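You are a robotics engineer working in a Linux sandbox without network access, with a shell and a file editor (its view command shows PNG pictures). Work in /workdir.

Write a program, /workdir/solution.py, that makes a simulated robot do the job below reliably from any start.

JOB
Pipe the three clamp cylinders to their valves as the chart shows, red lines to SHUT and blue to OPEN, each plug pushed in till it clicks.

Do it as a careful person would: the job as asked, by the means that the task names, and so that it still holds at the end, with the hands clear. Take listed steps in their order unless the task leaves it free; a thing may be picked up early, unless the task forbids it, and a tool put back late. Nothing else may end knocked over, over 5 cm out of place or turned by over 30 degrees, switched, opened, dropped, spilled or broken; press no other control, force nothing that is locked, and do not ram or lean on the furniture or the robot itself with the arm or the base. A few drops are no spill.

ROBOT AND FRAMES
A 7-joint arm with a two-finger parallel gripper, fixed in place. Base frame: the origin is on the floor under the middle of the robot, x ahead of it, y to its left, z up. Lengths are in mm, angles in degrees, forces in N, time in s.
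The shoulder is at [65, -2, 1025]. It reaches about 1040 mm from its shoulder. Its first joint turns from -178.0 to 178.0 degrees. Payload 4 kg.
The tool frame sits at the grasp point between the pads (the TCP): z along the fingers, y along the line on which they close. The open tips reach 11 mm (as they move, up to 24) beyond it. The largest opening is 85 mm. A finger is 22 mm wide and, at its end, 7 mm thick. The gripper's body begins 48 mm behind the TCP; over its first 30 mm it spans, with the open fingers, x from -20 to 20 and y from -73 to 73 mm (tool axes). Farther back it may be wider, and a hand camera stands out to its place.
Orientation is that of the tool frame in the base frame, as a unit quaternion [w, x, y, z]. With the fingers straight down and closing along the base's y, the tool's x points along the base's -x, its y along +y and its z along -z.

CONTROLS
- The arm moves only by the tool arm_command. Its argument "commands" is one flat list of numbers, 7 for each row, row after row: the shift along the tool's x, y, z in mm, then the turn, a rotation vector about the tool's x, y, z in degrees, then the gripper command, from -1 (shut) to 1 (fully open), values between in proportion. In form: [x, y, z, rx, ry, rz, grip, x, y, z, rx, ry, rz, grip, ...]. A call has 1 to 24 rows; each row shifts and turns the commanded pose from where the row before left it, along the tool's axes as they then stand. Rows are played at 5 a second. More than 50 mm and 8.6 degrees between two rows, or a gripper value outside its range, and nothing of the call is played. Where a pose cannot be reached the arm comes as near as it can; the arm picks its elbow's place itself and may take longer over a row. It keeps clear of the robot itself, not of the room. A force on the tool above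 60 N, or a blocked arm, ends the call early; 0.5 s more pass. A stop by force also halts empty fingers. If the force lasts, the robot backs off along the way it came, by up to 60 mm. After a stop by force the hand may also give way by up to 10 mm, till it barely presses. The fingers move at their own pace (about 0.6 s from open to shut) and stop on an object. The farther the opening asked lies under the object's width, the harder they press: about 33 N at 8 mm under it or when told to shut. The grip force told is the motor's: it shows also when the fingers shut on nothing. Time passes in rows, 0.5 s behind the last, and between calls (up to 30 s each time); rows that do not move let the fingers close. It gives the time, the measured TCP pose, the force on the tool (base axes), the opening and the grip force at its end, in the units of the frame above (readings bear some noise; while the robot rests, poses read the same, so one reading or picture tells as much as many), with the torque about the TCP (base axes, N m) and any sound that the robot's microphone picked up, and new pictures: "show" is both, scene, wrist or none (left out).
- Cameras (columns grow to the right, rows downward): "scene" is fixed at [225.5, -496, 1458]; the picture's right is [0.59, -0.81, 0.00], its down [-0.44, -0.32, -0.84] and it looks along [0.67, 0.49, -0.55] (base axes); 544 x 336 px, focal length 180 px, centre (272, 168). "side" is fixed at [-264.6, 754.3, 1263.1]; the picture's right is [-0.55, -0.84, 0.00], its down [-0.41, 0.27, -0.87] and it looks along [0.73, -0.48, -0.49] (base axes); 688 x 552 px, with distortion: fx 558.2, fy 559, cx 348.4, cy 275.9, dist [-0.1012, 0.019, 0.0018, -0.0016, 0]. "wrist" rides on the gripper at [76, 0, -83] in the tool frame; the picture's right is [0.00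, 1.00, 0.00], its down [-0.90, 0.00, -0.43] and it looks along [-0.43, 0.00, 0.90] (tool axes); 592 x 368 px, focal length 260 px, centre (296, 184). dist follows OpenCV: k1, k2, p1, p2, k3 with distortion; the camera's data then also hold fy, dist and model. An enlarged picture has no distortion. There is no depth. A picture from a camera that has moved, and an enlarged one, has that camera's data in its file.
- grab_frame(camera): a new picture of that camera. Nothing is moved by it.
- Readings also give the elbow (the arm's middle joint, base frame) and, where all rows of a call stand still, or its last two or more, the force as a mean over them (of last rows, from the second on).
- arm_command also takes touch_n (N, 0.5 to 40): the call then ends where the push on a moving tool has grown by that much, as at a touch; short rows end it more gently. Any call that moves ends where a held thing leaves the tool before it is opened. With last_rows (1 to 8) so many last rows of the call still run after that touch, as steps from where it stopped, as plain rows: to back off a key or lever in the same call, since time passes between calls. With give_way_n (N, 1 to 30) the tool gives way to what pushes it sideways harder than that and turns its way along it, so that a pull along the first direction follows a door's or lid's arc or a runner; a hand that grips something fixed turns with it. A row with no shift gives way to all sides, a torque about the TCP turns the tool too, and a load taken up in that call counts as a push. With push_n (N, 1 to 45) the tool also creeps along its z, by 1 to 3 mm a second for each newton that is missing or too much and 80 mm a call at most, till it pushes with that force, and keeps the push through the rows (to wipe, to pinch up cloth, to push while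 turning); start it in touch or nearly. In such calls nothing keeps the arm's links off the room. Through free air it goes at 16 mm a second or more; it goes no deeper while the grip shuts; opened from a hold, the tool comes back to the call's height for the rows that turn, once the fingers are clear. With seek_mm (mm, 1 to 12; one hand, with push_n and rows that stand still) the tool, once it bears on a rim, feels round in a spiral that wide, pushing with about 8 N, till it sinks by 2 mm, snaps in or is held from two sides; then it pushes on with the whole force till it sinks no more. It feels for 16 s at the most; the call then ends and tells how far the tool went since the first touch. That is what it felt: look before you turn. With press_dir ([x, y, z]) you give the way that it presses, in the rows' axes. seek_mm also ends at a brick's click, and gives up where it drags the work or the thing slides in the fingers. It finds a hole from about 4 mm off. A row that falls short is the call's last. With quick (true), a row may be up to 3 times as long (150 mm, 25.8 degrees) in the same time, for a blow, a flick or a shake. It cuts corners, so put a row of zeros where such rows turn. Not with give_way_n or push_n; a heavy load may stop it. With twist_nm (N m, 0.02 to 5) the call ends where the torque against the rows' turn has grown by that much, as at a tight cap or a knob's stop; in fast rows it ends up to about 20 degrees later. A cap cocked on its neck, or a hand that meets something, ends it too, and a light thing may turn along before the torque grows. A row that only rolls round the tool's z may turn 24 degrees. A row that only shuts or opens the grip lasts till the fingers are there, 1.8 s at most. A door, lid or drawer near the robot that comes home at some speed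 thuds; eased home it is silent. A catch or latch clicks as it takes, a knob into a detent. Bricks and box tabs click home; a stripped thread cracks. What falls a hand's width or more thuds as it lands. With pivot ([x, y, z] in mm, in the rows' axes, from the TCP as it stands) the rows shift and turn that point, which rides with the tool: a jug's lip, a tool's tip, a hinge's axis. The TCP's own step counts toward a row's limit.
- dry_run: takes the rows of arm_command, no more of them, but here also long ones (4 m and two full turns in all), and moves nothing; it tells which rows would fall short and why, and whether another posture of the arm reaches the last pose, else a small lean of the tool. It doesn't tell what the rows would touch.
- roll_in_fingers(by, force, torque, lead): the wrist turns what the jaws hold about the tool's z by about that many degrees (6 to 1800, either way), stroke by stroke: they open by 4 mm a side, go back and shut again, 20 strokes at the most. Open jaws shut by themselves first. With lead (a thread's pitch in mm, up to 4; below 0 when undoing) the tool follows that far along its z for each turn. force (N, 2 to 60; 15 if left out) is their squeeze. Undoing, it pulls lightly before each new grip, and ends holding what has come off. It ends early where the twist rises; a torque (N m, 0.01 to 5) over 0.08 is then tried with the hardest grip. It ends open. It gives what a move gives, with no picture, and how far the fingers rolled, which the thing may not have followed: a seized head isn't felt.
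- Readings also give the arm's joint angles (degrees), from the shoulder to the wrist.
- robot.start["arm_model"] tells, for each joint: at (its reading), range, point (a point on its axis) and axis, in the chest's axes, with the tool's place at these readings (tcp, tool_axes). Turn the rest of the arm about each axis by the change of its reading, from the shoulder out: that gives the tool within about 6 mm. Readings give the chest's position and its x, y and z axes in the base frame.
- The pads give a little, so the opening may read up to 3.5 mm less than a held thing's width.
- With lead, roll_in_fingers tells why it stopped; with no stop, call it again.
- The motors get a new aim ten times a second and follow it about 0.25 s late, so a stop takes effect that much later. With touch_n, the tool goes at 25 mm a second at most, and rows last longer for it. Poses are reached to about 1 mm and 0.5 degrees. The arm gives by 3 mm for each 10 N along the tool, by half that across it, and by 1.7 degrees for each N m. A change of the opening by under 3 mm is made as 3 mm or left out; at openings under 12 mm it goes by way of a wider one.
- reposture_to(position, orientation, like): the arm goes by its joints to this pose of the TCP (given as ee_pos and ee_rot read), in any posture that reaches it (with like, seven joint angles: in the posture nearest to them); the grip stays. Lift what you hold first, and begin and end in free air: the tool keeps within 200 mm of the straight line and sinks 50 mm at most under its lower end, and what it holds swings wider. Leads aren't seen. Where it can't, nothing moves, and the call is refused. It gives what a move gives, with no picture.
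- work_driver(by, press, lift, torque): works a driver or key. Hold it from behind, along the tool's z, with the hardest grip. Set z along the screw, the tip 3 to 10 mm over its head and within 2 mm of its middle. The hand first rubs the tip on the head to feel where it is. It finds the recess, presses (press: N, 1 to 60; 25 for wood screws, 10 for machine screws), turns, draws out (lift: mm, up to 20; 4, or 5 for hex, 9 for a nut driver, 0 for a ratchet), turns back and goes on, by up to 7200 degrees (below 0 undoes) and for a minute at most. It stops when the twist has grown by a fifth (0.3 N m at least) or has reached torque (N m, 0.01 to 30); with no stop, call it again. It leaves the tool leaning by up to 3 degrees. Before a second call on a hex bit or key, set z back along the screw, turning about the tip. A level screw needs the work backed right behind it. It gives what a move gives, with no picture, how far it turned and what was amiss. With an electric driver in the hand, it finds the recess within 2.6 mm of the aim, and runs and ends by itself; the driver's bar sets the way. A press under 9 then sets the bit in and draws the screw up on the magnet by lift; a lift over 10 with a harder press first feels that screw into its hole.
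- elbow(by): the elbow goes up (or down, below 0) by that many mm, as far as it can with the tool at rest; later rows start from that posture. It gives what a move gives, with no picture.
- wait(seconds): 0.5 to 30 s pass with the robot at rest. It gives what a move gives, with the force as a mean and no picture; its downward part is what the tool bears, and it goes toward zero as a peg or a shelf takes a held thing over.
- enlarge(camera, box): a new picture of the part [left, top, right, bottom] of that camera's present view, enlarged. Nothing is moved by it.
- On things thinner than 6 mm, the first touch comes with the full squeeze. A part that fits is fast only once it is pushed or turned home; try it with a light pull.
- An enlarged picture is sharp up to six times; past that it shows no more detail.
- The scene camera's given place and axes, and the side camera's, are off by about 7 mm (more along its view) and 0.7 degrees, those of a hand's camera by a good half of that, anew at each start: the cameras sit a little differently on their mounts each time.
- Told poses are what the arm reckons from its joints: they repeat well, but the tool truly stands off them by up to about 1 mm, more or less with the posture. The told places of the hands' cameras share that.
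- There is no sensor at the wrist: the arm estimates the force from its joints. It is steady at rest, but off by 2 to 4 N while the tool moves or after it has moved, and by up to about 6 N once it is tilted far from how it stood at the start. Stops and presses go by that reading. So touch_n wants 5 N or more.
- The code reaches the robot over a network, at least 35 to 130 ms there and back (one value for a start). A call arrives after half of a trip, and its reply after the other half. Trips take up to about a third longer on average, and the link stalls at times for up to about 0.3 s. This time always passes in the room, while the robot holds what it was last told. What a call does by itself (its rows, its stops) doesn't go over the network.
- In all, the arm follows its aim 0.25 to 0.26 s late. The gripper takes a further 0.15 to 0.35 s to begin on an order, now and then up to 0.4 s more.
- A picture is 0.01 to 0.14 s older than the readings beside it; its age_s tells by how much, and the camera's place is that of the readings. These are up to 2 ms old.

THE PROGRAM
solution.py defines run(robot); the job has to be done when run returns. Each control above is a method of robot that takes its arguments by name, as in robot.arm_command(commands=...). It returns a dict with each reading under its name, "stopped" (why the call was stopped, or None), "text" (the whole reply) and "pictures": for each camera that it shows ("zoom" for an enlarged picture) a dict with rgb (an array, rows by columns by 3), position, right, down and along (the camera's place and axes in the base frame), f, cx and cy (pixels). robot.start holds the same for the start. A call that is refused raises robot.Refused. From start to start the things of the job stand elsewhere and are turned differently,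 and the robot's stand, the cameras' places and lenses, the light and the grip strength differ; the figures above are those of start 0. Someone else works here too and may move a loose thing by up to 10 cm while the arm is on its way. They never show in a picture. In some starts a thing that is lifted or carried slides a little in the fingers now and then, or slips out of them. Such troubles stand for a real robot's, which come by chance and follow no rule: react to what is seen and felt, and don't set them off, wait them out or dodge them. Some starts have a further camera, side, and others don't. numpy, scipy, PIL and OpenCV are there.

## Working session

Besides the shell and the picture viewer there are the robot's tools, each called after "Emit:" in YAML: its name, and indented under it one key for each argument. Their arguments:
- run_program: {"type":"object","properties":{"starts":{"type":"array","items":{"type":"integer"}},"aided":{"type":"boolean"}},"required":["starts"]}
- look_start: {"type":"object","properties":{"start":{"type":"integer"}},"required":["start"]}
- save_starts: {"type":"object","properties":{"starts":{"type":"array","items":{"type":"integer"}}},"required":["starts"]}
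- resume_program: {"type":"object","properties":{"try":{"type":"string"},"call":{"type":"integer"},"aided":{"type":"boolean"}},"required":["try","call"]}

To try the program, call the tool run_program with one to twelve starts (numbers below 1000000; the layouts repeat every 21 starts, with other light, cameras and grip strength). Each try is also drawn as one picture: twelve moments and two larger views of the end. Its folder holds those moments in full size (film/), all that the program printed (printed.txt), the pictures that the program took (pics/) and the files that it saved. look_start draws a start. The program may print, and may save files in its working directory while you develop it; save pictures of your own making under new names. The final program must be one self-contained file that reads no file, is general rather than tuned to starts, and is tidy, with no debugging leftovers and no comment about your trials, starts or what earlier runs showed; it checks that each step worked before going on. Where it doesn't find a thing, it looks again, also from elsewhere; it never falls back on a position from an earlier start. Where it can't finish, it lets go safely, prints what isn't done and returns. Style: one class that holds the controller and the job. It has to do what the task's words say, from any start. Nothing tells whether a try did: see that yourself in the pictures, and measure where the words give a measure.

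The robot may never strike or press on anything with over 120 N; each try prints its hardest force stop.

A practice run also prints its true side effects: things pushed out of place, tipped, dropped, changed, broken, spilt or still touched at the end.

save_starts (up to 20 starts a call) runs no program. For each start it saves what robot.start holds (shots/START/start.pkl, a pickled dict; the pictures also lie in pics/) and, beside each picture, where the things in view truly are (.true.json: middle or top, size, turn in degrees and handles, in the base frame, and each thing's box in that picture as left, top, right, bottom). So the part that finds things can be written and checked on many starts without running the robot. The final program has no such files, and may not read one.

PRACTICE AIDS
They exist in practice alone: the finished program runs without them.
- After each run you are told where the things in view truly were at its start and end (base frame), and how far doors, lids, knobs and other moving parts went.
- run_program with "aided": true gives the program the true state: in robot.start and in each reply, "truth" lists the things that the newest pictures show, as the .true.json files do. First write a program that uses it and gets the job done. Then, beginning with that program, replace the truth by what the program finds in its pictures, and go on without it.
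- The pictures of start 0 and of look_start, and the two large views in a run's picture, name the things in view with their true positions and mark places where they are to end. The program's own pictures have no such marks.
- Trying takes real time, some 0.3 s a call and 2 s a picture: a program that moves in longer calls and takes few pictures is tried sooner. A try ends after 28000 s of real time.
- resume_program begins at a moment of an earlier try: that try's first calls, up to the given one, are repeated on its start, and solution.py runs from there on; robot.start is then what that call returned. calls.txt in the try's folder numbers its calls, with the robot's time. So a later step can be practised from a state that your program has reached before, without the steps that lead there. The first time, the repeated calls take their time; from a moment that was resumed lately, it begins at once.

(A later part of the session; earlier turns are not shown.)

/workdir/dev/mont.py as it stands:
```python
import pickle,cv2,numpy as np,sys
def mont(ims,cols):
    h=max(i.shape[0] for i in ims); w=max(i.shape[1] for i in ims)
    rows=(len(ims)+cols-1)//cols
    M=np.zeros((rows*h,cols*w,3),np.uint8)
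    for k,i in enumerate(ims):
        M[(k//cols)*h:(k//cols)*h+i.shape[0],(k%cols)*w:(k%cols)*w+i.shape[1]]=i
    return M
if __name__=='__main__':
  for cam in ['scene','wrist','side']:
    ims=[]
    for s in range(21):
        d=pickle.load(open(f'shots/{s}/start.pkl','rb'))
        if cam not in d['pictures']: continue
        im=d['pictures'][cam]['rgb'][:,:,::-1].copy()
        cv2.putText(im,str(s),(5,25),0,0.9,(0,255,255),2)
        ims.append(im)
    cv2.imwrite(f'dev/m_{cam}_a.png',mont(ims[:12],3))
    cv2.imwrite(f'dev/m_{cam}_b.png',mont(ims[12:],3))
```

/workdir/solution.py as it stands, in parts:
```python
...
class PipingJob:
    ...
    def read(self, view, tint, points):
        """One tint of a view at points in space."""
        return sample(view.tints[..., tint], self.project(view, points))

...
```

```bash
cd /workdir && cat dev/parts/60_act.py dev/parts/70_job.py dev/h_full.py dev/build.py
```

```text
    # ------------------------------------------------------------------ handling

    def rise(self, height=170.0):
        """Take the TCP straight up to at least this height over the bench."""
        self.shift(UP * max(5.0, self.bench + height - self.position[2]), step=35)

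    def hover(self, pose, tilt, opening):
        """Bring the camera over a place on the bench, the hand turned to grip there, and look closely."""
        place = np.array([pose[0], pose[1], self.bench + 190]) + ahead(pose[3]) * (35 - 2.2 * tilt)
        position, axes = self.camera_pose(place, pose[3], tilt)
        while self.jig_gap(position, axes, opening) < 8:
            position = position + UP * 10
        above = position + UP * max(0.0, self.bench + 190 - position[2])
        if not self.travel(*self.swing(above, axes), (position, axes), step=45, opening=opening):
            return None
        return self.look(pose[:3], 45)

    def lower(self, pose, tilt, tips):
        """Lower the fingers about a place till their tips are at a height, or with none on the bench."""
        position, axes = self.hand_pose(pose, tilt, 0.0)
        across = np.array([*position[:2], self.position[2]])
        if not self.travel((across, axes), (position + UP * 24, axes)) or not self.settle(position + UP * 20, axes):
            return False
        if tips:
            stopped = not self.shift(UP * (position[2] + tips - self.position[2]), step=3, touch_n=7)
            return not stopped or self.position[2] < position[2] + tips + 1.5
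        self.touch_down(position[2])
        if not -3 < self.position[2] - position[2] < 2.6:
            return False
        self.shift(UP * 1.2)
        return True

    def touch_down(self, height, doubt=4.0):
        """Sink until the fingertips touch, slowly near the height where the TCP should be then."""
        way = self.axes.T @ -UP
        fast = max(1, int((self.position[2] - height - doubt) / 4))
        rows = [[*(way * 4), 0, 0, 0]] * fast + [[*(way * 1.5), 0, 0, 0]] * int(doubt * 1.5 + 4)
        return not self.play(rows, touch_n=6)

    def feel_bench(self, scene):
        """Touch a bare spot of the bench, and correct all heights by what is felt."""
        spots = self.ports[0] + grid(np.arange(100, 420, 10), np.arange(-200, -70, 5), [0]) \
            @ np.array([ahead(self.heading - 90), ahead(self.heading), UP])
        room = cKDTree(np.vstack([scene.hoses, self.bodies(scene.plugs)])[:, :2]).query(spots[:, :2])[0]
        for index in np.argsort(-room)[::25][:4]:
            pose = np.array([*spots[index], self.heading])
            view = self.hover(pose, TILT, 0.0)
            if view is None or np.any(np.linalg.norm(relative(self.hoses_in(view), pose) + [8, 0], axis=1) < 14):
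                continue
            position, axes = self.hand_pose(pose, TILT, 0.0)
            touched = self.travel((position + UP * 40, axes), (position + UP * 15, axes)) and self.touch_down(position[2], 9)
            error = self.position[2] - position[2]
            self.rise()
            if touched and abs(error) < 9:
                self.bench += error
                self.ports[:, 2] += error
                self.mount[:3] += (axes @ self.lens.axes).T @ UP * error
                return
        raise GiveUp("the bench's height could not be felt")

    def take(self, scene, plug, grip):
        """Grip a plug, if a close look shows that it still lies there and that the grip suits."""
        tilt = TILT if grip == "firm" else 0.0
        view = self.hover(plug.pose, tilt, GRIP_OPENING)
        seen = view and self.fit_plug(view, plug.colour, plug.pose, (6, 3, 1.2, 0.5))
        if not seen or seen.score < 0.9 \
                or grip not in self.grips_for(seen, view, self.hoses_in(view), self.bodies(scene.plugs, plug)):
            self.mishaps.append((plug.pose, grip))
            return False
        if self.lower(seen.pose, tilt, 0.0 if grip == "firm" else 4.8):
            width = self.set_opening(0.0)
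            if (13.3 if grip == "firm" else 11.0) < width < PLUG_WIDTH + (1.0 if grip == "firm" else 3.0):
                return True
            self.set_opening(GRIP_OPENING)
        self.mishaps.append((plug.pose, grip))
        return False

    def lay_down(self, pose, tilt, tips):
        """Carry the held plug to a pose on the bench and let it go."""
        position, axes = self.hand_pose(pose, tilt, tips)
        self.shift(UP * max(2.0, position[2] + 24 - self.position[2]))
        self.travel(*self.swing(np.array([*position[:2], self.position[2]]), axes), (position + UP * 12, axes), step=25)
        self.shift(UP * (position[2] + 0.5 - self.position[2]), step=3, touch_n=7)
        self.set_opening(GRIP_OPENING)

    def pull_hose(self, tug):
        """Pinch a hose, draw it along just over the other lines and let it go."""
        view = self.hover(tug.pinch, tug.tilt, PINCH_OPENING)
        if view is not None:
            local = relative(self.hoses_in(view), tug.pinch)
            local = local[(np.abs(local[:, 0]) < 13) & (np.abs(local[:, 1]) < 20)]
            aside = np.median(local[:, 1]) if len(local) > 30 else np.inf
            if abs(aside) < 6 and np.sum((np.abs(local[:, 1] - aside) > 6.5) & (np.abs(local[:, 1] - aside) < 15)) < 8:
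                pinch = tug.pinch + [*(ahead(tug.pinch[3] + 90) * aside), 0]
                if self.lower(pinch, tug.tilt, 0.0) and 1.0 < self.set_opening(0.0) < 7:
                    self.shift(UP * 17)
                    self.shift(tug.pull, step=15, touch_n=12)
                    self.shift(-UP * 8)
                    self.set_opening(PINCH_OPENING + 4)
                    return
                self.set_opening(PINCH_OPENING + 4)
        self.mishaps.append((tug.pinch, "pinch"))

    def nose_in_hand(self):
        """The tip of the held plug's nose in the tool's frame, taking the plug to be level, or None."""
        tip = self.position + self.axes @ HELD_NOSE
        view = self.look(tip - self.axes @ HELD_AXIS * 16, 24)
        self.in_hand_view = view
        forward = self.axes @ HELD_AXIS
        left = np.cross(UP, forward)
        alongs, asides = np.arange(-22, 10, 0.1), np.arange(-7, 7.01, 0.25)
        brass = self.read(view, BRASS, tip + alongs[:, None, None] * forward + asides[:, None] * left) > 0.4
        wide = brass.sum(1) * 0.25 > 2.5
        runs = np.flatnonzero(np.diff(np.r_[False, wide, False])).reshape(-1, 2)
        runs = [run for run in runs if 40 < run[1] - run[0] < 200]
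        if not runs:
            return None
        first, last = runs[0]
        aside = np.mean(np.broadcast_to(asides, brass.shape)[first:last][brass[first:last]])
        return self.axes.T @ (tip + forward * alongs[last - 1] + left * aside - self.position)

    def carry(self, port, mate):
        """Lift the held plug and bring it before a port, so that its hose bows away from the jig."""
        forward, axes = ahead(self.heading), tool_axes(self.heading, TILT)
        goal = self.ports[port] - forward * 22 - axes @ HELD_NOSE
        start = self.position
        toward = unit((mate.pose[:3] - start) * [1, 1, 0])
        lifted = start + UP * 65 + toward * 15
        clear = lifted - forward * max(0.0, self.in_jig(lifted)[1] + 120)
        before = goal - forward * 45 + UP * 32
        turning = self.swing(clear + (before - clear) * 0.35, axes)
        return self.travel((start + UP * 25, self.axes), (lifted, self.axes), *turning, (before, axes),
                           (goal - forward * 12 + UP * 6, axes), (goal, axes), step=25)

    def push_home(self, port, nose):
        """Push the held plug into a port, feeling about for the bore; tell whether it has latched."""
        forward, left, axes = ahead(self.heading), ahead(self.heading + 90), tool_axes(self.heading, TILT)
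        home = PLUG_HALF - SEATED

        def depth():
            return (self.position + axes @ nose - self.ports[port]) @ forward

        for aside, up in ((0, 0), (0, 2.2), (0, -2.2), (2.2, 0), (-2.2, 0), (0, 4.2), (0, -4.2)):
            mouth = self.ports[port] + left * aside + UP * up - axes @ nose
            if not self.settle(mouth - forward * 4, axes):
                return False
            self.shift(forward * (home + 13), step=2, still=0, touch_n=11)
            if depth() > home - 6:
                break
            self.shift(-forward * (depth() + 5))
        else:
            return False
        for force in (19, 25):
            self.shift(forward * 20, step=2, still=0, touch_n=force)
            reached = depth()
            self.shift(-forward * 5.5, step=2)
            latched = reached > home - 2.5 and reached - depth() < 2.2
            if latched:
                self.shift(forward * 4.0, step=2)
                return True
        self.shift(-forward * (depth() + 12), step=4)
        return False

    def plug_in(self, scene, plug, mate, port):
        """Take a plug to its port and push it home; if that fails, lay it down again."""
        if not self.take(scene, plug, "firm"):
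            return
        gripped = self.nose_in_hand()
        carried = self.carry(port, mate)
        if self.reply["grip_width"] < 10:
            return
        nose = self.nose_in_hand()
        steady = gripped is not None and nose is not None and np.linalg.norm(nose - gripped) < 2.5
        if carried and steady and self.push_home(port, nose):
            self.set_opening(GRIP_OPENING)
            self.shift(-self.axes[:, 2] * 50)
            self.plugged.add(port)
            self.look(self.ports[port] - ahead(self.heading) * 15, 35)
            return
        self.travel((self.position - ahead(self.heading) * 50 + UP * 30, self.axes))
        self.lay_down(plug.pose, TILT, 1.5)

    # ------------------------------------------------------------------ the job

    def tasks_in(self, scene):
        """(plug, its mate, the hose from it, its port) for what may be done next, the most urgent first."""
        tasks = []
        for line in scene.lines:
            (plug, mate), path = line.ends, line.path
            if plug.port is not None or (mate.port is None and self.in_jig(path[0])[0] > self.in_jig(path[-1])[0]):
                plug, mate, path = mate, plug, path[::-1]
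            if mate.port is not None:
                port = (mate.port + 6) % 12
            else:
                port = next((port for port, (_, _, colour) in enumerate(CHART)
                             if colour == plug.colour and not {port, port + 6} & self.plugged), None)
            if port is not None:
                urgency = 1000 * (mate.port is not None) + self.in_jig(path)[:, 1].mean()
                tasks.append(Record(plug=plug, mate=mate, path=path, port=port, margin=line.margin, urgency=urgency))
        return sorted(tasks, key=lambda task: -task.urgency)

    def work_on(self, scene, task):
        """Plug a task's plug in, or bring it to lie where it can be gripped; False if neither can be tried."""
        plug, mate, path = task.plug, task.mate, task.path
        grips = self.grips_for(plug, scene.view, scene.hoses, self.bodies(scene.plugs, plug))
        if "firm" in grips and task.margin > 5:
            self.plug_in(scene, plug, mate, task.port)
            return True
        place = self.free_place(scene, plug, mate, path) if "light" in grips else None
        if place is not None:
            if self.take(scene, plug, "light"):
                self.lay_down(place, 0.0, 4.8)
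            return True
        tug = self.best_tug(scene, plug, mate, path)
        if tug is not None:
            self.pull_hose(tug)
        return tug is not None

    def pipe(self):
        self.find_jig()
        self.measure_ports()
        scene = self.survey()
        spots = self.in_jig(np.array([plug.pose[:3] for plug in scene.plugs]))[:, :2]
        self.work_area = spots.min(0) + [15, 5], np.array([spots[:, 0].max() + 30, -60])
        self.feel_bench(scene)
        idle = 0
        for _ in range(70):
            if len(self.plugged) == 12:
                return
            scene = self.survey(idle)
            worked = scene is not None and any(self.work_on(scene, task) for task in self.tasks_in(scene))
            idle = 0 if worked else idle + 1
            if idle > len(SURVEY_STATIONS):
                raise GiveUp("no plug that is left can be seen and gripped")
            self.rise()
        raise GiveUp("too many tries failed")

    def run(self):
        try:
            self.pipe()
        except GiveUp as reason:
            print(f"Stopped: {reason}.")
        self.survey()
        for port, (valve, clamp, _) in enumerate(CHART):
            if not {port, port + 6} <= self.plugged:
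                print(f"Not done: {valve} to {clamp}.")


def run(robot):
    PipingJob(robot).run()

# ---- development harness
import pickle, time, traceback
np.set_printoptions(suppress=True,precision=1,linewidth=250)
def run(robot):
    j=PipingJob(robot); log=open('log.txt','w',buffering=1); N=dict(call=0,depth=0,sv=0); ev=[]
    class Proxy:
        start=robot.start; Refused=robot.Refused
        def __getattr__(s,name):
            def f(**kw):
                N['call']+=1; r=getattr(robot,name)(**kw)
                if r.get('truth'): N['truth']=r['truth']
                if 'ee_pos' in r:
                    p=np.array(r['ee_pos']); q=j.in_jig(p) if j.ports is not None else p
                    F=np.array(r['wrist_force']); F=np.array([F@ahead(j.heading-90),F@ahead(j.heading),F[2]]) if j.ports is not None else F
                    extra=[x for x in r['text'].split('\n') if x.split(':')[0] not in ('mean force','clock','ee_pos','ee_rot','wrist_force','moment','grip_width','gripper_force','joint angles','elbow','chest position','chest axes',"joints allow a turn about the tool's z of")]
                    print('  '*N['depth'],f"#{N['call']}",name[:4],len(kw.get('commands',[]))//7,{k:v for k,v in kw.items() if k in('touch_n',)} or '',q,'F',F,'w',r['grip_width'],'t',r['clock'],np.round(r['joint angles']).astype(int),(r['stopped'] or '')[:60],' '.join(extra)[:140] if not r['stopped'] else '',file=log)
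                elif 'truth' in r and j.ports is not None:
                    T=[t for t in r['truth'] if 'plug' in t['name']]
                    if T:
                        t=min(T,key=lambda t:np.linalg.norm(t['centre']-j.position))
                        if np.linalg.norm(t['centre']-j.position)<110: print('  '*N['depth'],f"#{N['call']} truth",j.in_jig(np.array(t['centre'])),t['yaw'],t['tilt'],'in tool',j.axes.T@(t['centre']-j.position),file=log)
                return r
            return f
    j.robot=Proxy()
    def short(x):
        if isinstance(x,Record):
            if hasattr(x,'lines'): return 'scene'
            if hasattr(x,'rgb'): return 'view'
            if hasattr(x,'plug'): return f'task {short(x.plug)}->{x.port} m{x.margin:.0f}'
            if hasattr(x,'pose'): return f"{'RB'[x.colour]}{short(x.pose)}"+(f's{x.score:.2f}' if hasattr(x,'score') else f'p{x.port}')
            if hasattr(x,'pinch'): return f'tug {short(x.pinch)} pull {j.in_jig(j.ports[0]+x.pull)[:2]} rest {short(x.rest)} w{x.worth:.0f}'
        if isinstance(x,np.ndarray):
            if x.shape==(4,): return str(np.r_[j.in_jig(x[:3])[:2],wrap(x[3]-j.heading)])
            return str(x) if x.size<7 else '..'
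        return str(x)[:40]
    def wrapm(name,tag=None):
        f=getattr(j,name)
        def g(*a,**k):
            print('  '*N['depth'],'>',name,*[short(x) for x in a],f"(#{N['call']})",file=log); N['depth']+=1; t=time.process_time()
            if name=='survey': pickle.dump({k:getattr(j,k) for k in ('mount','bench','ports','heading','bench_colour','plugged','work_area','mishaps')},open(f"state{N['call']}.pkl",'wb')); c0=N['call']
            try: r=f(*a,**k)
            finally: N['depth']-=1
            print('  '*N['depth'],'<',name,short(r),f'{time.process_time()-t:.1f}s',file=log)
            if tag: ev.append(tag(a,r))
            if name=='survey' and r is not None:
                v=r.view; im=v.rgb[:,:,::-1].copy()
                for l in r.lines:
                    cv2.polylines(im,[np.int32(j.project(v,l.path)*16)],False,(0,255,0),1,cv2.LINE_AA,4)
                    print('  '*N['depth'],'  line',short(l.ends[0]),short(l.ends[1]),f'm{l.margin:.0f} L{np.linalg.norm(np.diff(l.path,axis=0),axis=1).sum():.0f}',file=log)
                for p in r.plugs: cv2.polylines(im,[np.int32(j.project(v,placed([[-24,-9,0],[24,-9,0],[30,0,0],[24,9,0],[-24,9,0]],p.pose))*16)],True,(0,255,255),1,cv2.LINE_AA,4)
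                cv2.imwrite(f"sv{N['sv']:02d}_{c0}.jpg",im)
                pickle.dump(dict(view={k:x for k,x in vars(v).items() if k!='tints'},state=f'state{c0}.pkl'),open(f"sv{N['sv']:02d}.pkl",'wb')); N['sv']+=1
            return r
        setattr(j,name,g)
    for n in ('survey','feel_bench','work_on','free_place','best_tug','nose_in_hand','carry','plug_in','lower','lay_down','grips_for','measure_ports'): wrapm(n)
    wrapm('take',lambda a,r:a[2][0]+('' if r else '!')); wrapm('push_home',lambda a,r:f'P{a[0]}'+('' if r else '!')); wrapm('pull_hose',lambda a,r:'tug')
    for n in ('rake','put_back','unplug'):
        if hasattr(j,n): wrapm(n,lambda a,r,n=n:n)
    try:
        if 'RESUME' in globals():
            vars(j).update(RESUME); j.find_jig=j.measure_ports=lambda:None; j.feel_bench=lambda s:None
        j.run()
    except Exception: print(traceback.format_exc()[-700:])
    print(' '.join(ev)); print('mount',j.mount,'bench',j.bench,file=log)
import sys,glob
src=''.join(open(f).read() for f in sorted(glob.glob('/workdir/dev/parts/*.py')))
open('/workdir/dev/clean.py','w').write(src)
if len(sys.argv)>1: src+='\n'+open(sys.argv[1]).read()
open('/workdir/solution.py','w').write(src)
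```

```bash
cd /workdir && python3 dev/build.py dev/h_full.py && python3 -c "import ast;ast.parse(open('solution.py').read())"
```

```text
(no output)
```

Emit:
run_program:
  starts: [0]
  aided: true

```text
start 0: the program ran to its end; ended at 837 s after 534 calls; force stops 0; side effects: none; picture: runs/014_start0/film.png
truly, at the start (base frame, mm): red air line middle [348.0, 256.0, 743.0]; red air plug middle [146.0, 456.0, 747.0], turned 45.0 degrees; red air plug middle [550.0, 55.0, 747.0], turned 45.0 degrees; red air line middle [407.0, 300.0, 743.0]; red air plug middle [193.0, 488.0, 747.0], turned 49.0 degrees; red air plug middle [621.0, 112.0, 747.0], turned 49.0 degrees; red air line middle [394.0, 401.0, 743.0]; red air plug middle [194.0, 604.0, 747.0], turned 44.0 degrees; red air plug middle [593.0, 197.0, 747.0], turned 44.0 degrees; blue air line middle [462.0, 223.0, 743.0]; blue air plug middle [253.0, 416.0, 747.0], turned 47.0 degrees; blue air plug middle [672.0, 30.0, 747.0], turned 47.0 degrees; blue air line middle [516.0, 253.0, 743.0]; blue air plug middle [321.0, 461.0, 747.0], turned 43.0 degrees; blue air plug middle [710.0, 45.0, 747.0], turned 43.0 degrees; blue air line middle [487.0, 421.0, 743.0]
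truly, at the end (base frame, mm): red air line middle [501.0, 244.0, 760.0]; red air plug middle [465.0, 452.0, 780.0], turned -44.0 degrees; red air plug middle [712.0, 207.0, 780.0], turned 135.0 degrees; red air line middle [437.0, 302.0, 755.0]; red air plug middle [415.0, 504.0, 780.0], turned -44.0 degrees; red air plug middle [641.0, 277.0, 780.0], turned 136.0 degrees; red air line middle [413.0, 346.0, 756.0]; red air plug middle [364.0, 555.0, 780.0], turned -43.0 degrees; red air plug middle [570.0, 348.0, 780.0], turned 136.0 degrees; blue air line middle [526.0, 220.0, 758.0]; blue air plug middle [491.0, 427.0, 780.0], turned -45.0 degrees; blue air plug middle [737.0, 181.0, 780.0], turned 135.0 degrees; blue air line middle [500.0, 285.0, 755.0]; blue air plug middle [439.0, 476.0, 779.0], turned -43.0 degrees; blue air plug middle [667.0, 252.0, 780.0], turned 136.0 degrees; blue air line middle [415.0, 320.0, 756.0]
f P1 tug tug tug tug tug tug f P7 f P0 l f P6 l l l l tug tug l f P3 f P9 f P2 f P8 f P5 f P11 f P4 f P10
```

View /workdir/runs/014_start0/film.png

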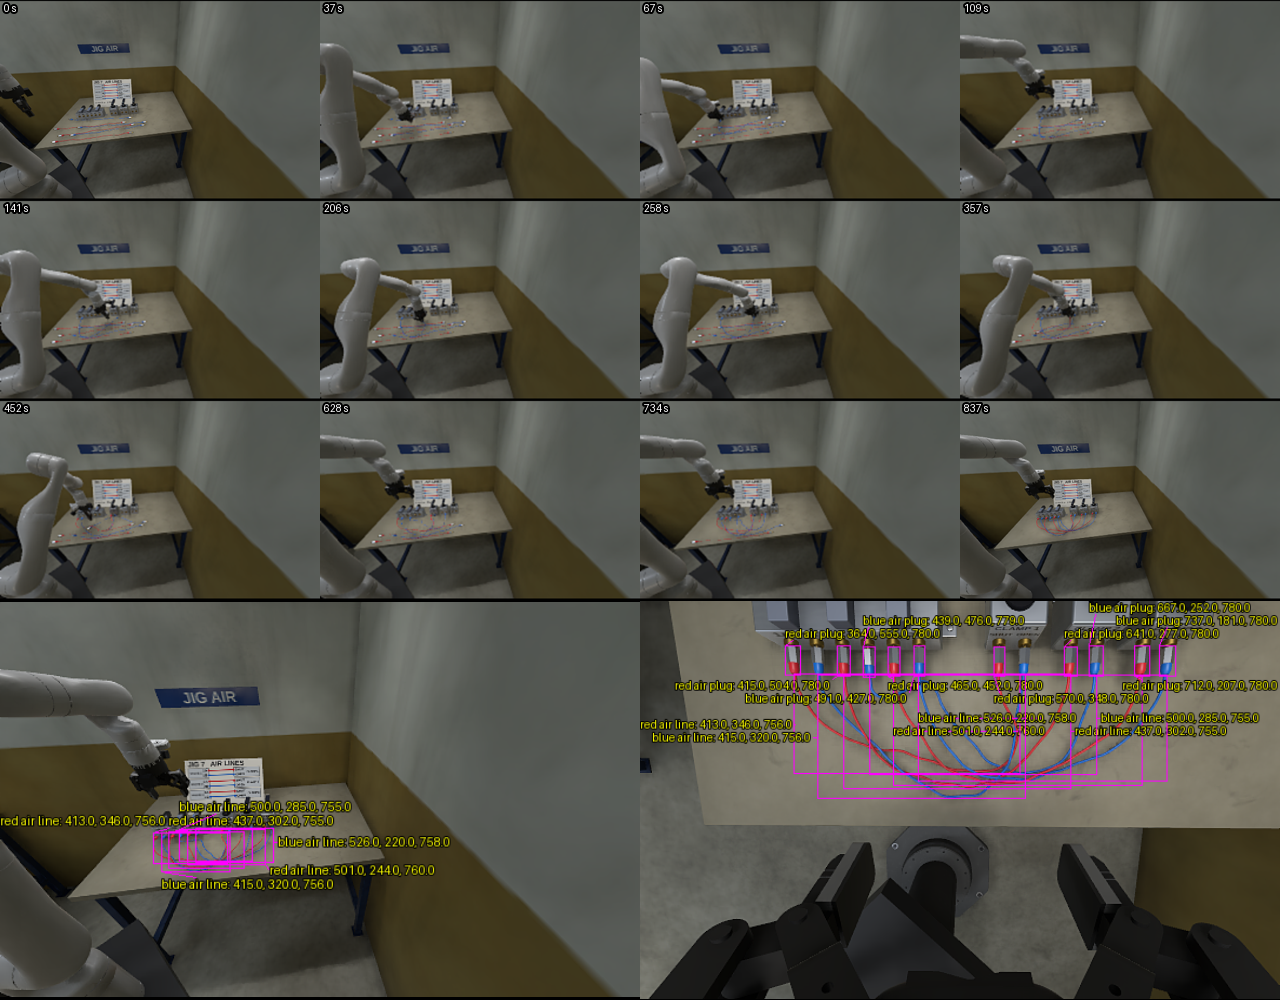

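```bash
cd /workdir/runs/014_start0 && ls | head -80 && wc log.txt && sed -n 1,140p log.txt | cut -c1-200
```

```text
calls.txt
film
film.png
log.txt
pics
printed.txt
solution.py
state111.pkl
state127.pkl
state142.pkl
state166.pkl
state17.pkl
state190.pkl
state206.pkl
state229.pkl
state243.pkl
state25.pkl
state258.pkl
state274.pkl
state288.pkl
state303.pkl
state319.pkl
state334.pkl
state361.pkl
state387.pkl
state412.pkl
state436.pkl
state459.pkl
state483.pkl
state49.pkl
state508.pkl
state531.pkl
state64.pkl
state81.pkl
state96.pkl
sv00.pkl
sv00_17.jpg
sv01.pkl
sv01_25.jpg
sv02.pkl
sv02_49.jpg
sv03.pkl
sv03_64.jpg
sv04.pkl
sv04_81.jpg
sv05.pkl
sv05_96.jpg
sv06.pkl
sv06_111.jpg
sv07.pkl
sv07_127.jpg
sv08.pkl
sv08_142.jpg
sv09.pkl
sv09_166.jpg
sv10.pkl
sv10_190.jpg
sv11.pkl
sv11_206.jpg
sv12.pkl
sv12_229.jpg
sv13.pkl
sv13_243.jpg
sv14.pkl
sv14_258.jpg
sv15.pkl
sv15_274.jpg
sv16.pkl
sv16_288.jpg
sv17.pkl
sv17_303.jpg
sv18.pkl
sv18_319.jpg
sv19.pkl
sv19_334.jpg
sv20.pkl
sv20_361.jpg
sv21.pkl
sv21_387.jpg
sv22.pkl
 1040 14991 77847 log.txt
 #1 arm_ 2  [ 160.   340.5 1104.6] F [-0.2 -0.1 -0.3] w 85.3 t 1.0 [ 73   6   0  90   0  85 106]  
 #2 repo 0  [ 308.8  373.  1103.9] F [-0.5  0.9  0.5] w 85.3 t 7.1 [57  8  1 89  0 68  1]  
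 > measure_ports (#3)
   #4 arm_ 7  [  35.7 -178.4  209.1] F [-2.6  1.  -0.4] w 85.3 t 9.3 [ 48  21 -10 104 -10  44  49]  
   #6 arm_ 10  [  89.  -179.2  201.4] F [0.2 1.8 1.3] w 85.3 t 12.0 [ 80  14  23 124   2  17 -14]  
   #8 arm_ 10  [ 142.4 -179.2  208.9] F [-0.4  0.8  1. ] w 85.3 t 14.7 [ 88  24  42 105  -5  49 -58]  
   #9 repo 0  [ 142.7 -178.4  209.4] F [-0.5  0.5  0.8] w 85.3 t 17.4 [ 58  21   0 103  18  51 -79]  
   #11 arm_ 10  [ 465.  -178.3  208.1] F [-0.7  0.3  1. ] w 85.3 t 20.1 [ 16  27   2  95   8  45 -30]  
   #13 arm_ 10  [ 411.5 -178.4  202.1] F [-1.2  0.6 -1.2] w 85.3 t 22.8 [-19  25 -34 110  -2  26  37]  
   #15 arm_ 10  [ 358.  -179.7  208.1] F [-1.6  1.1 -0.1] w 85.3 t 25.5 [-16  36 -46  91  12  59  70]  
   #16 repo 0  [ 358.7 -178.8  210.1] F [-1.4 -0.3  0.7] w 85.3 t 28.3 [ 11  28  -2  92 -16  60  95]  
 < measure_ports None 1.1s
 > survey (#17)
   #18 arm_ 10  [ 245.3 -197.4  353.7] F [-0.8  0.4 -0.9] w 85.3 t 32.0 [35  5  2 94 -4 66 13]  
 < survey scene 2.4s
   line R[ -75.3 -179.6   93.7]s1.51 R[ 496.  -142.6  -86.8]s1.61 m48 L533
   line R[ -85.9 -235.7   89.2]s1.52 R[ 486.  -233.1  -90.3]s1.61 m48 L533
   line R[ 414.5 -102.5  -90.3]s1.68 R[-157.5  -97.2   89.2]s1.47 m48 L533
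   line B[  18.7 -188.4   92.8]s1.54 B[ 589.6 -164.7  -87.7]s1.53 m41 L532
   line B[  35.  -108.4   88.3]s1.61 B[ 606.3 -127.8  -91.2]s1.51 m44 L533
   line B[-101.7   17.4   73.2]s1.47 B[465.6 -48.2 -97.5]s1.66 m46 L532
 > feel_bench scene (#20)
   #21 arm_ 10  [ 159.4 -125.    88.8] F [ 0.4 -0.8  0.3] w 0.0 t 37.2 [ 48  33   1 110   0  22  -2]  
   #23 arm_ 4  [160.1 -79.4  40.3] F [0.1 0.4 0.8] w 0.0 t 38.7 [ 47  42   1 103   0  20  -2]  
   #24 arm_ 18 {'touch_n': 6} [160.  -79.2  26.1] F [-0.6  0.9  0.4] w 0.0 t 41.8 [ 47  44   1 103   0  18  -2] stopped in row 12: the force on the tool changed by as much  
   #25 arm_ 6  [160.5 -79.2 170.3] F [ 0.6  1.  -1. ] w 0.0 t 43.6 [47 29  0 96  1 40 -2]  
 < feel_bench None 0.0s
 > survey 0 (#25)
   #26 arm_ 7  [ 243.5 -197.1  353.6] F [-1.1  0.5 -0.4] w 85.3 t 45.6 [34  5  1 94 -3 66 12]  
 < survey scene 2.4s
   line R[ -75.2 -180.2   93.7]s1.52 R[ 495.5 -142.8  -85. ]s1.56 m48 L532
   line R[ 485.8 -233.2  -90.3]s1.61 R[ -86.  -236.    89.2]s1.52 m48 L532
   line R[-157.3  -97.5   89.2]s1.47 R[ 414.8 -102.6  -91.2]s1.67 m48 L533
   line B[  18.5 -188.5   92.8]s1.53 B[ 589.4 -164.7  -87.7]s1.52 m42 L532
   line B[ 606.5 -127.8  -91.2]s1.49 B[  34.9 -108.9   88.3]s1.59 m44 L533
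   line B[465.6 -48.3 -96.5]s1.67 B[-102.2   17.1   73.2]s1.50 m47 L532
 > work_on scene task B[-102.2   17.1   73.2]s1.50->1 m47 (#28)
   > grips_for B[-102.2   17.1   73.2]s1.50 view .. .. (#28)
   < grips_for ['firm', 'light'] 0.0s
   > plug_in scene B[-102.2   17.1   73.2]s1.50 B[465.6 -48.3 -96.5]s1.67 1 (#28)
     > take scene B[-102.2   17.1   73.2]s1.50 firm (#28)
       #29 arm_ 16  [-54.3   3.   97.9] F [-0.8 -0.8  0. ] w 23.1 t 52.0 [ 52  55 -18  62   2  56  56]  
       > grips_for B[-100.3   17.3   72.5]s1.97 view .. .. (#30)
       < grips_for ['firm', 'light'] 0.0s
       > lower [-100.3   17.3   72.5] 15.0 0.0 (#30)
         #31 arm_ 5  [-96.4  16.4  50.8] F [-1.3  2.2 -0.6] w 23.1 t 53.9 [ 56  61 -15  57   1  54  54]  
         #32 arm_ 2  [-97.   15.7  44.9] F [-2.3  2.5 -1. ] w 23.1 t 54.9 [ 57  62 -14  57   1  53  54]  
         #33 arm_ 2  [-96.4  16.4  46.3] F [-2.1  1.6 -1.4] w 23.1 t 55.9 [ 57  62 -15  57   1  54  54]  
         #34 arm_ 2  [-96.4  16.2  45.1] F [-2.3  1.3 -1.7] w 23.1 t 56.9 [ 57  62 -15  57   1  53  54]  
         #35 arm_ 13 {'touch_n': 6} [-96.   15.7  25.9] F [-2.5  0.6  0.9] w 23.1 t 59.7 [ 57  63 -15  58   1  51  54] stopped in row 11: the force on the tool changed by as much  
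         #36 arm_ 2  [-95.8  16.   26.7] F [-2.3  1.1 -0.3] w 23.1 t 60.7 [ 57  63 -15  58   1  51  54]  
       < lower True 0.0s
       #37 arm_ 1  [-95.8  16.   26.8] F [-2.5  1.1 -0.3] w 16.0 t 61.9 [ 57  63 -15  58   1  51  54]  
     < take True 0.0s
     > nose_in_hand (#37)
     < nose_in_hand [22.1  0.9 26.5] 0.0s
     > carry 1 B[465.6 -48.3 -96.5]s1.67 (#38)
       #39 arm_ 23  [ 35.3 -50.5  59.6] F [-2.1 -0.3 -2.3] w 16.0 t 67.2 [ 70  44  14  93 -12  30  -6]  
     < carry True 0.0s
     > nose_in_hand (#39)
       #40 truth [  36.  -109.2    6.6] 43.0 90 in tool [-70.3   0.4  36.1]
     < nose_in_hand [22.2  0.3 26.6] 0.0s
     > push_home 1 [22.2  0.3 26.6] (#40)
       #41 arm_ 2  [ 35.6 -31.9  60.1] F [-2.1 -0.4 -1.1] w 16.0 t 68.3 [ 69  46  14  89 -12  32  -6]  
       #42 arm_ 12 {'touch_n': 11} [ 36.1 -19.4  60. ] F [-1.6 -1.8  0.8] w 16.0 t 71.0 [ 68  47  14  86 -12  34  -6] stopped in row 11: the force on the tool changed by as much  
       #43 arm_ 10 {'touch_n': 19} [ 35.7 -16.7  59.9] F [-0.8 -1.3 -1.3] w 16.0 t 73.3 [ 68  48  14  85 -12  35  -6] stopped in row 8: the force on the tool changed by as much a 
       #44 arm_ 4  [ 35.8 -17.1  59.6] F [-1.8  7.7 -4.3] w 16.0 t 74.7 [ 68  47  14  86 -12  33  -6]  
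       #45 arm_ 3  [ 35.9 -17.   59.7] F [-1.6  3.  -2.2] w 16.0 t 75.9 [ 68  47  14  86 -12  33  -6]  
     < push_home True 0.0s
     #46 arm_ 1  [ 35.9 -17.6  60.7] F [-1.3  1.3  1. ] w 22.9 t 77.1 [ 68  47  14  86 -12  34  -6]  
     #47 arm_ 4  [ 36.  -31.2 108.7] F [-0.4  2.8 -0.6] w 22.9 t 78.5 [ 69  42  15  87 -10  38  -7]  
   < plug_in None 0.1s
 < work_on True 0.1s
 #49 arm_ 3  [ 35.4 -31.2 170.5] F [-2.6 -0.9  1.3] w 22.9 t 79.8 [70 37 16 83 -8 47 -8]  
 > survey 0 (#49)
   #50 arm_ 10  [ 245.2 -194.6  355. ] F [-1.8 -1.  -2.3] w 84.8 t 82.4 [51  5 19 94 -6 67 15]  
 < survey scene 2.4s
   line R[ -75.  -180.2   93.7]s1.51 R[ 495.8 -142.9  -86.8]s1.59 m45 L532
   line R[ 486.1 -233.6  -88.5]s1.64 R[ -85.9 -236.2   89.2]s1.53 m48 L533
   line R[ 415.1 -102.8  -90.3]s1.70 R[-157.6  -97.4   89.2]s1.46 m46 L533
   line B[  34.9 -108.6   88.3]s1.53 B[ 606.5 -127.9  -91.2]s1.50 m40 L533
   line B[  18.3 -188.4   92.8]s1.54 B[ 589.6 -164.9  -87.7]s1.52 m40 L532
   line B[ 36. -13.   0.]p1 B[456.9 -45.5 -78.8]s1.62 m41 L542
 > work_on scene task B[456.9 -45.5 -78.8]s1.62->7 m41 (#52)
   > grips_for B[456.9 -45.5 -78.8]s1.62 view .. .. (#52)
   < grips_for [] 0.0s
   > best_tug scene B[456.9 -45.5 -78.8]s1.62 B[ 36. -13.   0.]p1 .. (#52)
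   < best_tug tug [371.  -68.3 -68. ] pull [-77.3 -20.7] rest [381.7 -64.6 -74.5] w28 0.2s
   > pull_hose tug [371.  -68.3 -68. ] pull [-77.3 -20.7] rest [381.7 -64.6 -74.5] w28 (#52)
     #53 arm_ 16  [328.1 -86.1  95.9] F [0.2 0.6 0.7] w 14.1 t 89.0 [ 51  45  31  87 -20  50 -39]  
     > lower [371.  -68.4 -68. ] 8 0.0 (#54)
       #55 arm_ 5  [369.9 -68.7  48.6] F [-1.6  2.6 -0.2] w 14.1 t 90.7 [ 45  51  28  82 -21  47 -36]  
       #56 arm_ 2  [369.3 -68.6  44.7] F [-1.4  1.1  0.1] w 14.1 t 91.7 [ 44  52  28  82 -22  46 -35]  
       #57 arm_ 13 {'touch_n': 6} [369.7 -68.2  25.2] F [-3.1  2.1  1.2] w 14.1 t 94.6 [ 44  53  27  83 -22  44 -35] stopped in row 11: the force on the tool changed by as much  
       #58 arm_ 2  [369.6 -68.3  26.3] F [-2.4  2.5  0.4] w 14.1 t 95.6 [ 44  53  27  83 -22  44 -35]  
     < lower True 0.0s
     #59 arm_ 1  [369.6 -68.3  26.4] F [-2.1  2.6  0.6] w 2.3 t 96.8 [ 44  53  27  83 -22  44 -35]  
     #60 arm_ 2  [369.3 -68.5  43.3] F [-0.8  0.6  0.1] w 2.3 t 97.8 [ 44  51  27  83 -22  46 -35]  
     #61 arm_ 7 {'touch_n': 12} [293.  -89.2  43.1] F [-0.8  0.7 -1.7] w 2.1 t 101.8 [ 53  48  28  92 -22  41 -41]  
     #62 arm_ 2  [292.5 -89.6  34.9] F [-2.1  0.2  0.1] w 2.1 t 102.8 [ 53  49  28  92 -22  40 -41]  
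     #63 arm_ 1  [292.6 -89.5  35. ] F [-1.9 -0.1  0. ] w 18.1 t 104.0 [ 53  49  28  92 -22  40 -41]  
   < pull_hose None 0.0s
 < work_on True 0.3s
 #64 arm_ 5  [292.7 -89.4 170.9] F [ 1.   1.1 -0.4] w 18.1 t 105.6 [ 55  38  32  84 -15  58 -45]  
 > survey 0 (#64)
   #65 arm_ 13  [ 244.2 -195.9  353.9] F [-0.4  0.9 -0.1] w 85.3 t 108.8 [53  5 21 94 -6 66 15]  
 < survey scene 2.8s
   line R[ 496.2 -142.4  -85. ]s1.59 R[ -74.6 -179.8   93.7]s1.55 m46 L532
   line R[ -86.1 -235.9   91. ]s1.51 R[ 486.2 -233.   -89.5]s1.63 m48 L533
   line R[ 414.8 -102.9  -90.3]s1.69 R[-157.5  -97.3   89.2]s1.45 m46 L534
   line B[ 606.6 -127.5  -93. ]s1.52 B[  35.3 -108.4   89.2]s1.42 m45 L532
   line B[ 582.3 -164.6  -85. ]s1.53 B[  22.2 -187.1   73.2]s1.52 m42 L532
   line B[ 36. -13.   0.]p1 B[380.7 -54.3 -75.2]s1.65 m42 L537
 > work_on scene task B[380.7 -54.3 -75.2]s1.65->7 m42 (#67)
   > grips_for B[380.7 -54.3 -75.2]s1.65 view .. .. (#67)
   < grips_for [] 0.0s
   > best_tug scene B[380.7 -54.3 -75.2]s1.65 B[ 36. -13.   0.]p1 .. (#67)
   < best_tug tug [332.8 -67.  -67. ] pull [-45.  -0.] rest [339.  -64.  -86.7] w33 0.2s
   > pull_hose tug [332.8 -67.  -67. ] pull [-45.  -0.] rest [339.  -64.  -86.7] w33 (#67)
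     #68 arm_ 13  [289.2 -84.6  95.2] F [-1.2  0.1  1. ] w 14.1 t 115.4 [ 54  44  29  88 -18  49 -43]  
     > lower [333.2 -68.  -67. ] 8 0.0 (#69)
       #70 arm_ 5  [332.7 -67.8  49.3] F [-0.8  0.6  2.7] w 14.1 t 117.1 [ 49  50  28  85 -22  45 -37]  
       #71 arm_ 2  [331.3 -68.9  44.9] F [-1.3  0.1  2.2] w 14.1 t 118.1 [ 49  51  29  85 -22  45 -38]  
       #72 arm_ 2  [332.5 -68.   45.3] F [-0.   1.6  2. ] w 14.1 t 119.1 [ 48  51  28  84 -22  46 -37]  
       #73 arm_ 2  [332.3 -69.2  44.5] F [0.4 1.1 1.1] w 14.1 t 120.1 [ 48  50  28  86 -22  44 -37]  
       #74 arm_ 13 {'touch_n': 6} [332.3 -69.   25.2] F [-0.9 -0.1  1.9] w 14.1 t 123.1 [ 48  52  27  86 -23  42 -37] stopped in row 12: the force on the tool changed by as much  
       #75 arm_ 2  [332.5 -68.6  26.2] F [-1.3  0.3  0.3] w 14.1 t 124.1 [ 48  52  27  86 -23  42 -37]  
     < lower True 0.0s
     #76 arm_ 1  [332.5 -68.7  26.2] F [-0.9  0.4  0.6] w 2.7 t 125.3 [ 48  52  27  86 -23  42 -37]  
     #77 arm_ 2  [332.1 -68.8  43.8] F [-0.2  1.8 -0.8] w 2.7 t 126.3 [ 48  50  28  85 -22  44 -37]  
     #78 arm_ 4 {'touch_n': 12} [286.8 -68.9  43.4] F [0.8 1.1 0.8] w 2.7 t 128.9 [ 54  50  28  87 -22  44 -42]  
     #79 arm_ 2  [287.3 -69.   35.4] F [0.1 1.  0.2] w 2.7 t 129.9 [ 53  51  28  87 -22  43 -42]  
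     #80 arm_ 1  [287.3 -69.1  35.4] F [0.1 0.7 0.4] w 18.1 t 131.1 [ 53  51  28  88 -22  43 -42]  
   < pull_hose None 0.1s
 < work_on True 0.3s
 #81 arm_ 5  [286.5 -68.7 170.4] F [-0.1  1.5 -0.2] w 18.1 t 132.7 [ 56  40  32  80 -16  60 -45]  
 > survey 0 (#81)
   #82 arm_ 10  [ 244.  -195.7  353.8] F [-0.5  0.9  0.4] w 85.3 t 135.3 [53  5 21 94 -6 66 15]  
 < survey scene 2.5s
   line R[ 495.6 -142.8  -86.8]s1.58 R[ -75.3 -180.1   93.7]s1.54 m45 L533
```

```bash
cd /workdir/runs/014_start0 && cat ../../dev/show.py && grep -E "^ ?[<>] work_on|< grips_for|< best_tug|< free_place|< take|< push_home|< nose|< lower" log.txt | cut -c1-130 | head -150; python3 ../../dev/show.py ../../dev/v.png 2 sv02_49.jpg sv03_64.jpg sv04_81.jpg sv05_96.jpg sv06_111.jpg sv07_127.jpg sv08_142.jpg sv09_166.jpg
```

```text
import sys,cv2,pickle,numpy as np
sys.path.insert(0,'/workdir/dev')
from mont import mont
out=sys.argv[1]; cols=int(sys.argv[2]); ims=[]
for f in sys.argv[3:]:
    im=pickle.load(open(f,'rb'))['pic']['rgb'][:,:,::-1].copy() if f.endswith('pkl') else cv2.imread(f)
    cv2.putText(im,f.split('/')[-1][:-4],(4,14),0,0.5,(0,255,255),1); ims.append(im)
cv2.imwrite(out,mont(ims,cols))
 > work_on scene task B[-102.2   17.1   73.2]s1.50->1 m47 (#28)
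   < grips_for ['firm', 'light'] 0.0s
       < grips_for ['firm', 'light'] 0.0s
       < lower True 0.0s
     < take True 0.0s
     < nose_in_hand [22.1  0.9 26.5] 0.0s
     < nose_in_hand [22.2  0.3 26.6] 0.0s
     < push_home True 0.0s
 < work_on True 0.1s
 > work_on scene task B[456.9 -45.5 -78.8]s1.62->7 m41 (#52)
   < grips_for [] 0.0s
   < best_tug tug [371.  -68.3 -68. ] pull [-77.3 -20.7] rest [381.7 -64.6 -74.5] w28 0.2s
     < lower True 0.0s
 < work_on True 0.3s
 > work_on scene task B[380.7 -54.3 -75.2]s1.65->7 m42 (#67)
   < grips_for [] 0.0s
   < best_tug tug [332.8 -67.  -67. ] pull [-45.  -0.] rest [339.  -64.  -86.7] w33 0.2s
     < lower True 0.0s
 < work_on True 0.3s
 > work_on scene task B[350.2 -16.9 -34.3]s1.64->7 m42 (#84)
   < grips_for [] 0.0s
   < best_tug tug [315.8 -65.5 -40. ] pull [-120.   -0.] rest [257.1 -62.4 -87.1] w29 0.2s
     < lower True 0.0s
 < work_on True 0.3s
 > work_on scene task B[223.2   9.3   0.3]s1.51->7 m40 (#99)
   < grips_for [] 0.0s
   < best_tug tug [224.4 -53.4   4.3] pull [-115.9  -31.1] rest [168.5 -62.2 -69.6] w31 0.3s
     < lower True 0.0s
 < work_on True 0.3s
 > work_on scene task B[ 91.2 -18.9  35. ]s1.65->7 m9 (#114)
   < grips_for [] 0.0s
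   < best_tug tug [142.9 -78.1  52. ] pull [80.  0.] rest [143.9 -60.9  77.7] w31 0.2s
     < lower True 0.0s
 < work_on True 0.3s
 > work_on scene task B[164.2 -26.4  48.3]s1.65->7 m37 (#130)
   < grips_for [] 0.0s
   < best_tug tug [202.6 -61.   49. ] pull [-69.3 -40. ] rest [173.4 -66.6 -49.4] w31 0.2s
     < lower True 0.0s
 < work_on True 0.2s
 > work_on scene task B[ 91.3 -68.8  54.5]s1.63->7 m23 (#145)
   < grips_for ['firm', 'light'] 0.0s
       < grips_for ['firm', 'light'] 0.0s
       < lower True 0.0s
     < take True 0.0s
     < nose_in_hand [21.7  0.9 26.4] 0.0s
     < nose_in_hand [21.9  0.3 26.5] 0.0s
     < push_home True 0.0s
 < work_on True 0.1s
 > work_on scene task R[-157.5  -97.6   89.2]s1.49->0 m46 (#170)
   < grips_for ['firm', 'light'] 0.0s
       < grips_for ['firm', 'light'] 0.0s
       < lower True 0.0s
     < take True 0.0s
     < nose_in_hand [22.7  1.1 26.7] 0.0s
     < nose_in_hand [22.8  0.3 26.7] 0.0s
     < push_home True 0.0s
 < work_on True 0.1s
 > work_on scene task R[ 415.2 -103.9 -101. ]s1.67->6 m43 (#193)
   < grips_for ['light'] 0.0s
   < free_place [ 408.2  -82.7 -101. ] 0.0s
     < grips_for ['light'] 0.0s
     < lower True 0.0s
   < take True 0.0s
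 < work_on True 0.1s
 > work_on scene task R[ 409.9  -81.2 -105.5]s1.74->6 m42 (#209)
   < grips_for ['firm', 'light'] 0.0s
       < grips_for ['firm', 'light'] 0.0s
       < lower True 0.0s
     < take True 0.0s
     < nose_in_hand [22.1 -0.  26.5] 0.0s
     < nose_in_hand [22.4  0.4 26.6] 0.0s
     < push_home True 0.0s
 < work_on True 0.1s
 > work_on scene task B[  49.5 -163.7  107. ]s1.56->3 m42 (#232)
   < grips_for ['light'] 0.0s
   < free_place [ 106.1 -107.1  107. ] 0.0s
     < grips_for ['light'] 0.0s
     < lower True 0.0s
   < take True 0.0s
 < work_on True 0.1s
 > work_on scene task B[ 103.8 -110.3  111.5]s1.52->3 m31 (#246)
   < grips_for ['light'] 0.0s
   < free_place [ 96.7 -60.9  91.5] 0.0s
     < grips_for ['light'] 0.0s
     < lower True 0.0s
   < take True 0.0s
 < work_on True 0.1s
 > work_on scene task B[ 93.9 -61.4  92.7]s1.63->3 m23 (#261)
   < grips_for ['light'] 0.0s
   < free_place [ 129.3 -110.9   92.7] 0.0s
     < grips_for ['light'] 0.0s
     < lower True 0.0s
   < take True 0.0s
 < work_on True 0.1s
 > work_on scene task B[ 125.  -133.   133.7]s1.60->3 m26 (#277)
   < grips_for ['light'] 0.0s
   < free_place [231.1 -97.6 133.7] 0.1s
     < grips_for ['light'] 0.0s
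     < lower True 0.0s
   < take True 0.0s
 < work_on True 0.1s
 > work_on scene task B[ 219.1 -122.5  171. ]s1.62->3 m31 (#291)
   < grips_for [] 0.0s
   < best_tug tug [225.3 -74.9   1.8] pull [31.8 31.8] rest [226.6 -83.1 142.7] w34 0.6s
     < lower True 0.0s
 < work_on True 0.6s
 > work_on scene task B[ 257.8 -103.5 -179.2]s1.59->3 m28 (#306)
   < grips_for [] 0.0s
   < best_tug tug [254.8 -55.3  10. ] pull [-43.5  11.6] rest [ 255.1  -68.3 -119.4] w34 0.5s
     < lower True 0.0s
 < work_on True 0.6s
 > work_on scene task B[ 212.3 -101.7  164.8]s1.64->3 m36 (#322)
   < grips_for ['light'] 0.0s
   < free_place [177.  -94.7 164.8] 0.1s
     < grips_for ['light'] 0.0s
     < lower True 0.0s
   < take True 0.0s
 < work_on True 0.1s
 > work_on scene task B[177.5 -95.3 147. ]s1.68->3 m36 (#338)
   < grips_for ['firm', 'light'] 0.0s
       < grips_for ['firm', 'light'] 0.0s
       < lower True 0.0s
     < take True 0.1s
     < nose_in_hand [21.7  0.6 26.4] 0.0s
     < nose_in_hand [22.9  0.  26.7] 0.0s
     < push_home True 0.0s
 < work_on True 0.1s
 > work_on scene task B[ 609.1 -129.9  -93. ]s1.51->9 m38 (#364)
   < grips_for ['firm', 'light'] 0.0s
       < grips_for ['firm', 'light'] 0.0s
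       < lower True 0.0s
     < take True 0.0s
     < nose_in_hand [22.9  0.3 26.7] 0.0s
     < nose_in_hand [23.   0.6 26.8] 0.0s
     < push_home True 0.0s
 < work_on True 0.1s
 > work_on scene task R[ -74.6 -179.7   92.8]s1.52->2 m42 (#390)
   < grips_for ['firm', 'light'] 0.0s
       < grips_for ['firm', 'light'] 0.0s
       < lower True 0.0s
     < take True 0.0s
     < nose_in_hand [22.   0.8 26.5] 0.0s
     < nose_in_hand [22.7  0.4 26.7] 0.0s
     < push_home True 0.0s
 < work_on True 0.1s
 > work_on scene task R[ 494.8 -142.4  -82.3]s1.63->8 m39 (#415)
   < grips_for ['firm', 'light'] 0.0s
       < grips_for ['firm', 'light'] 0.0s
       < lower True 0.0s
     < take True 0.0s
```

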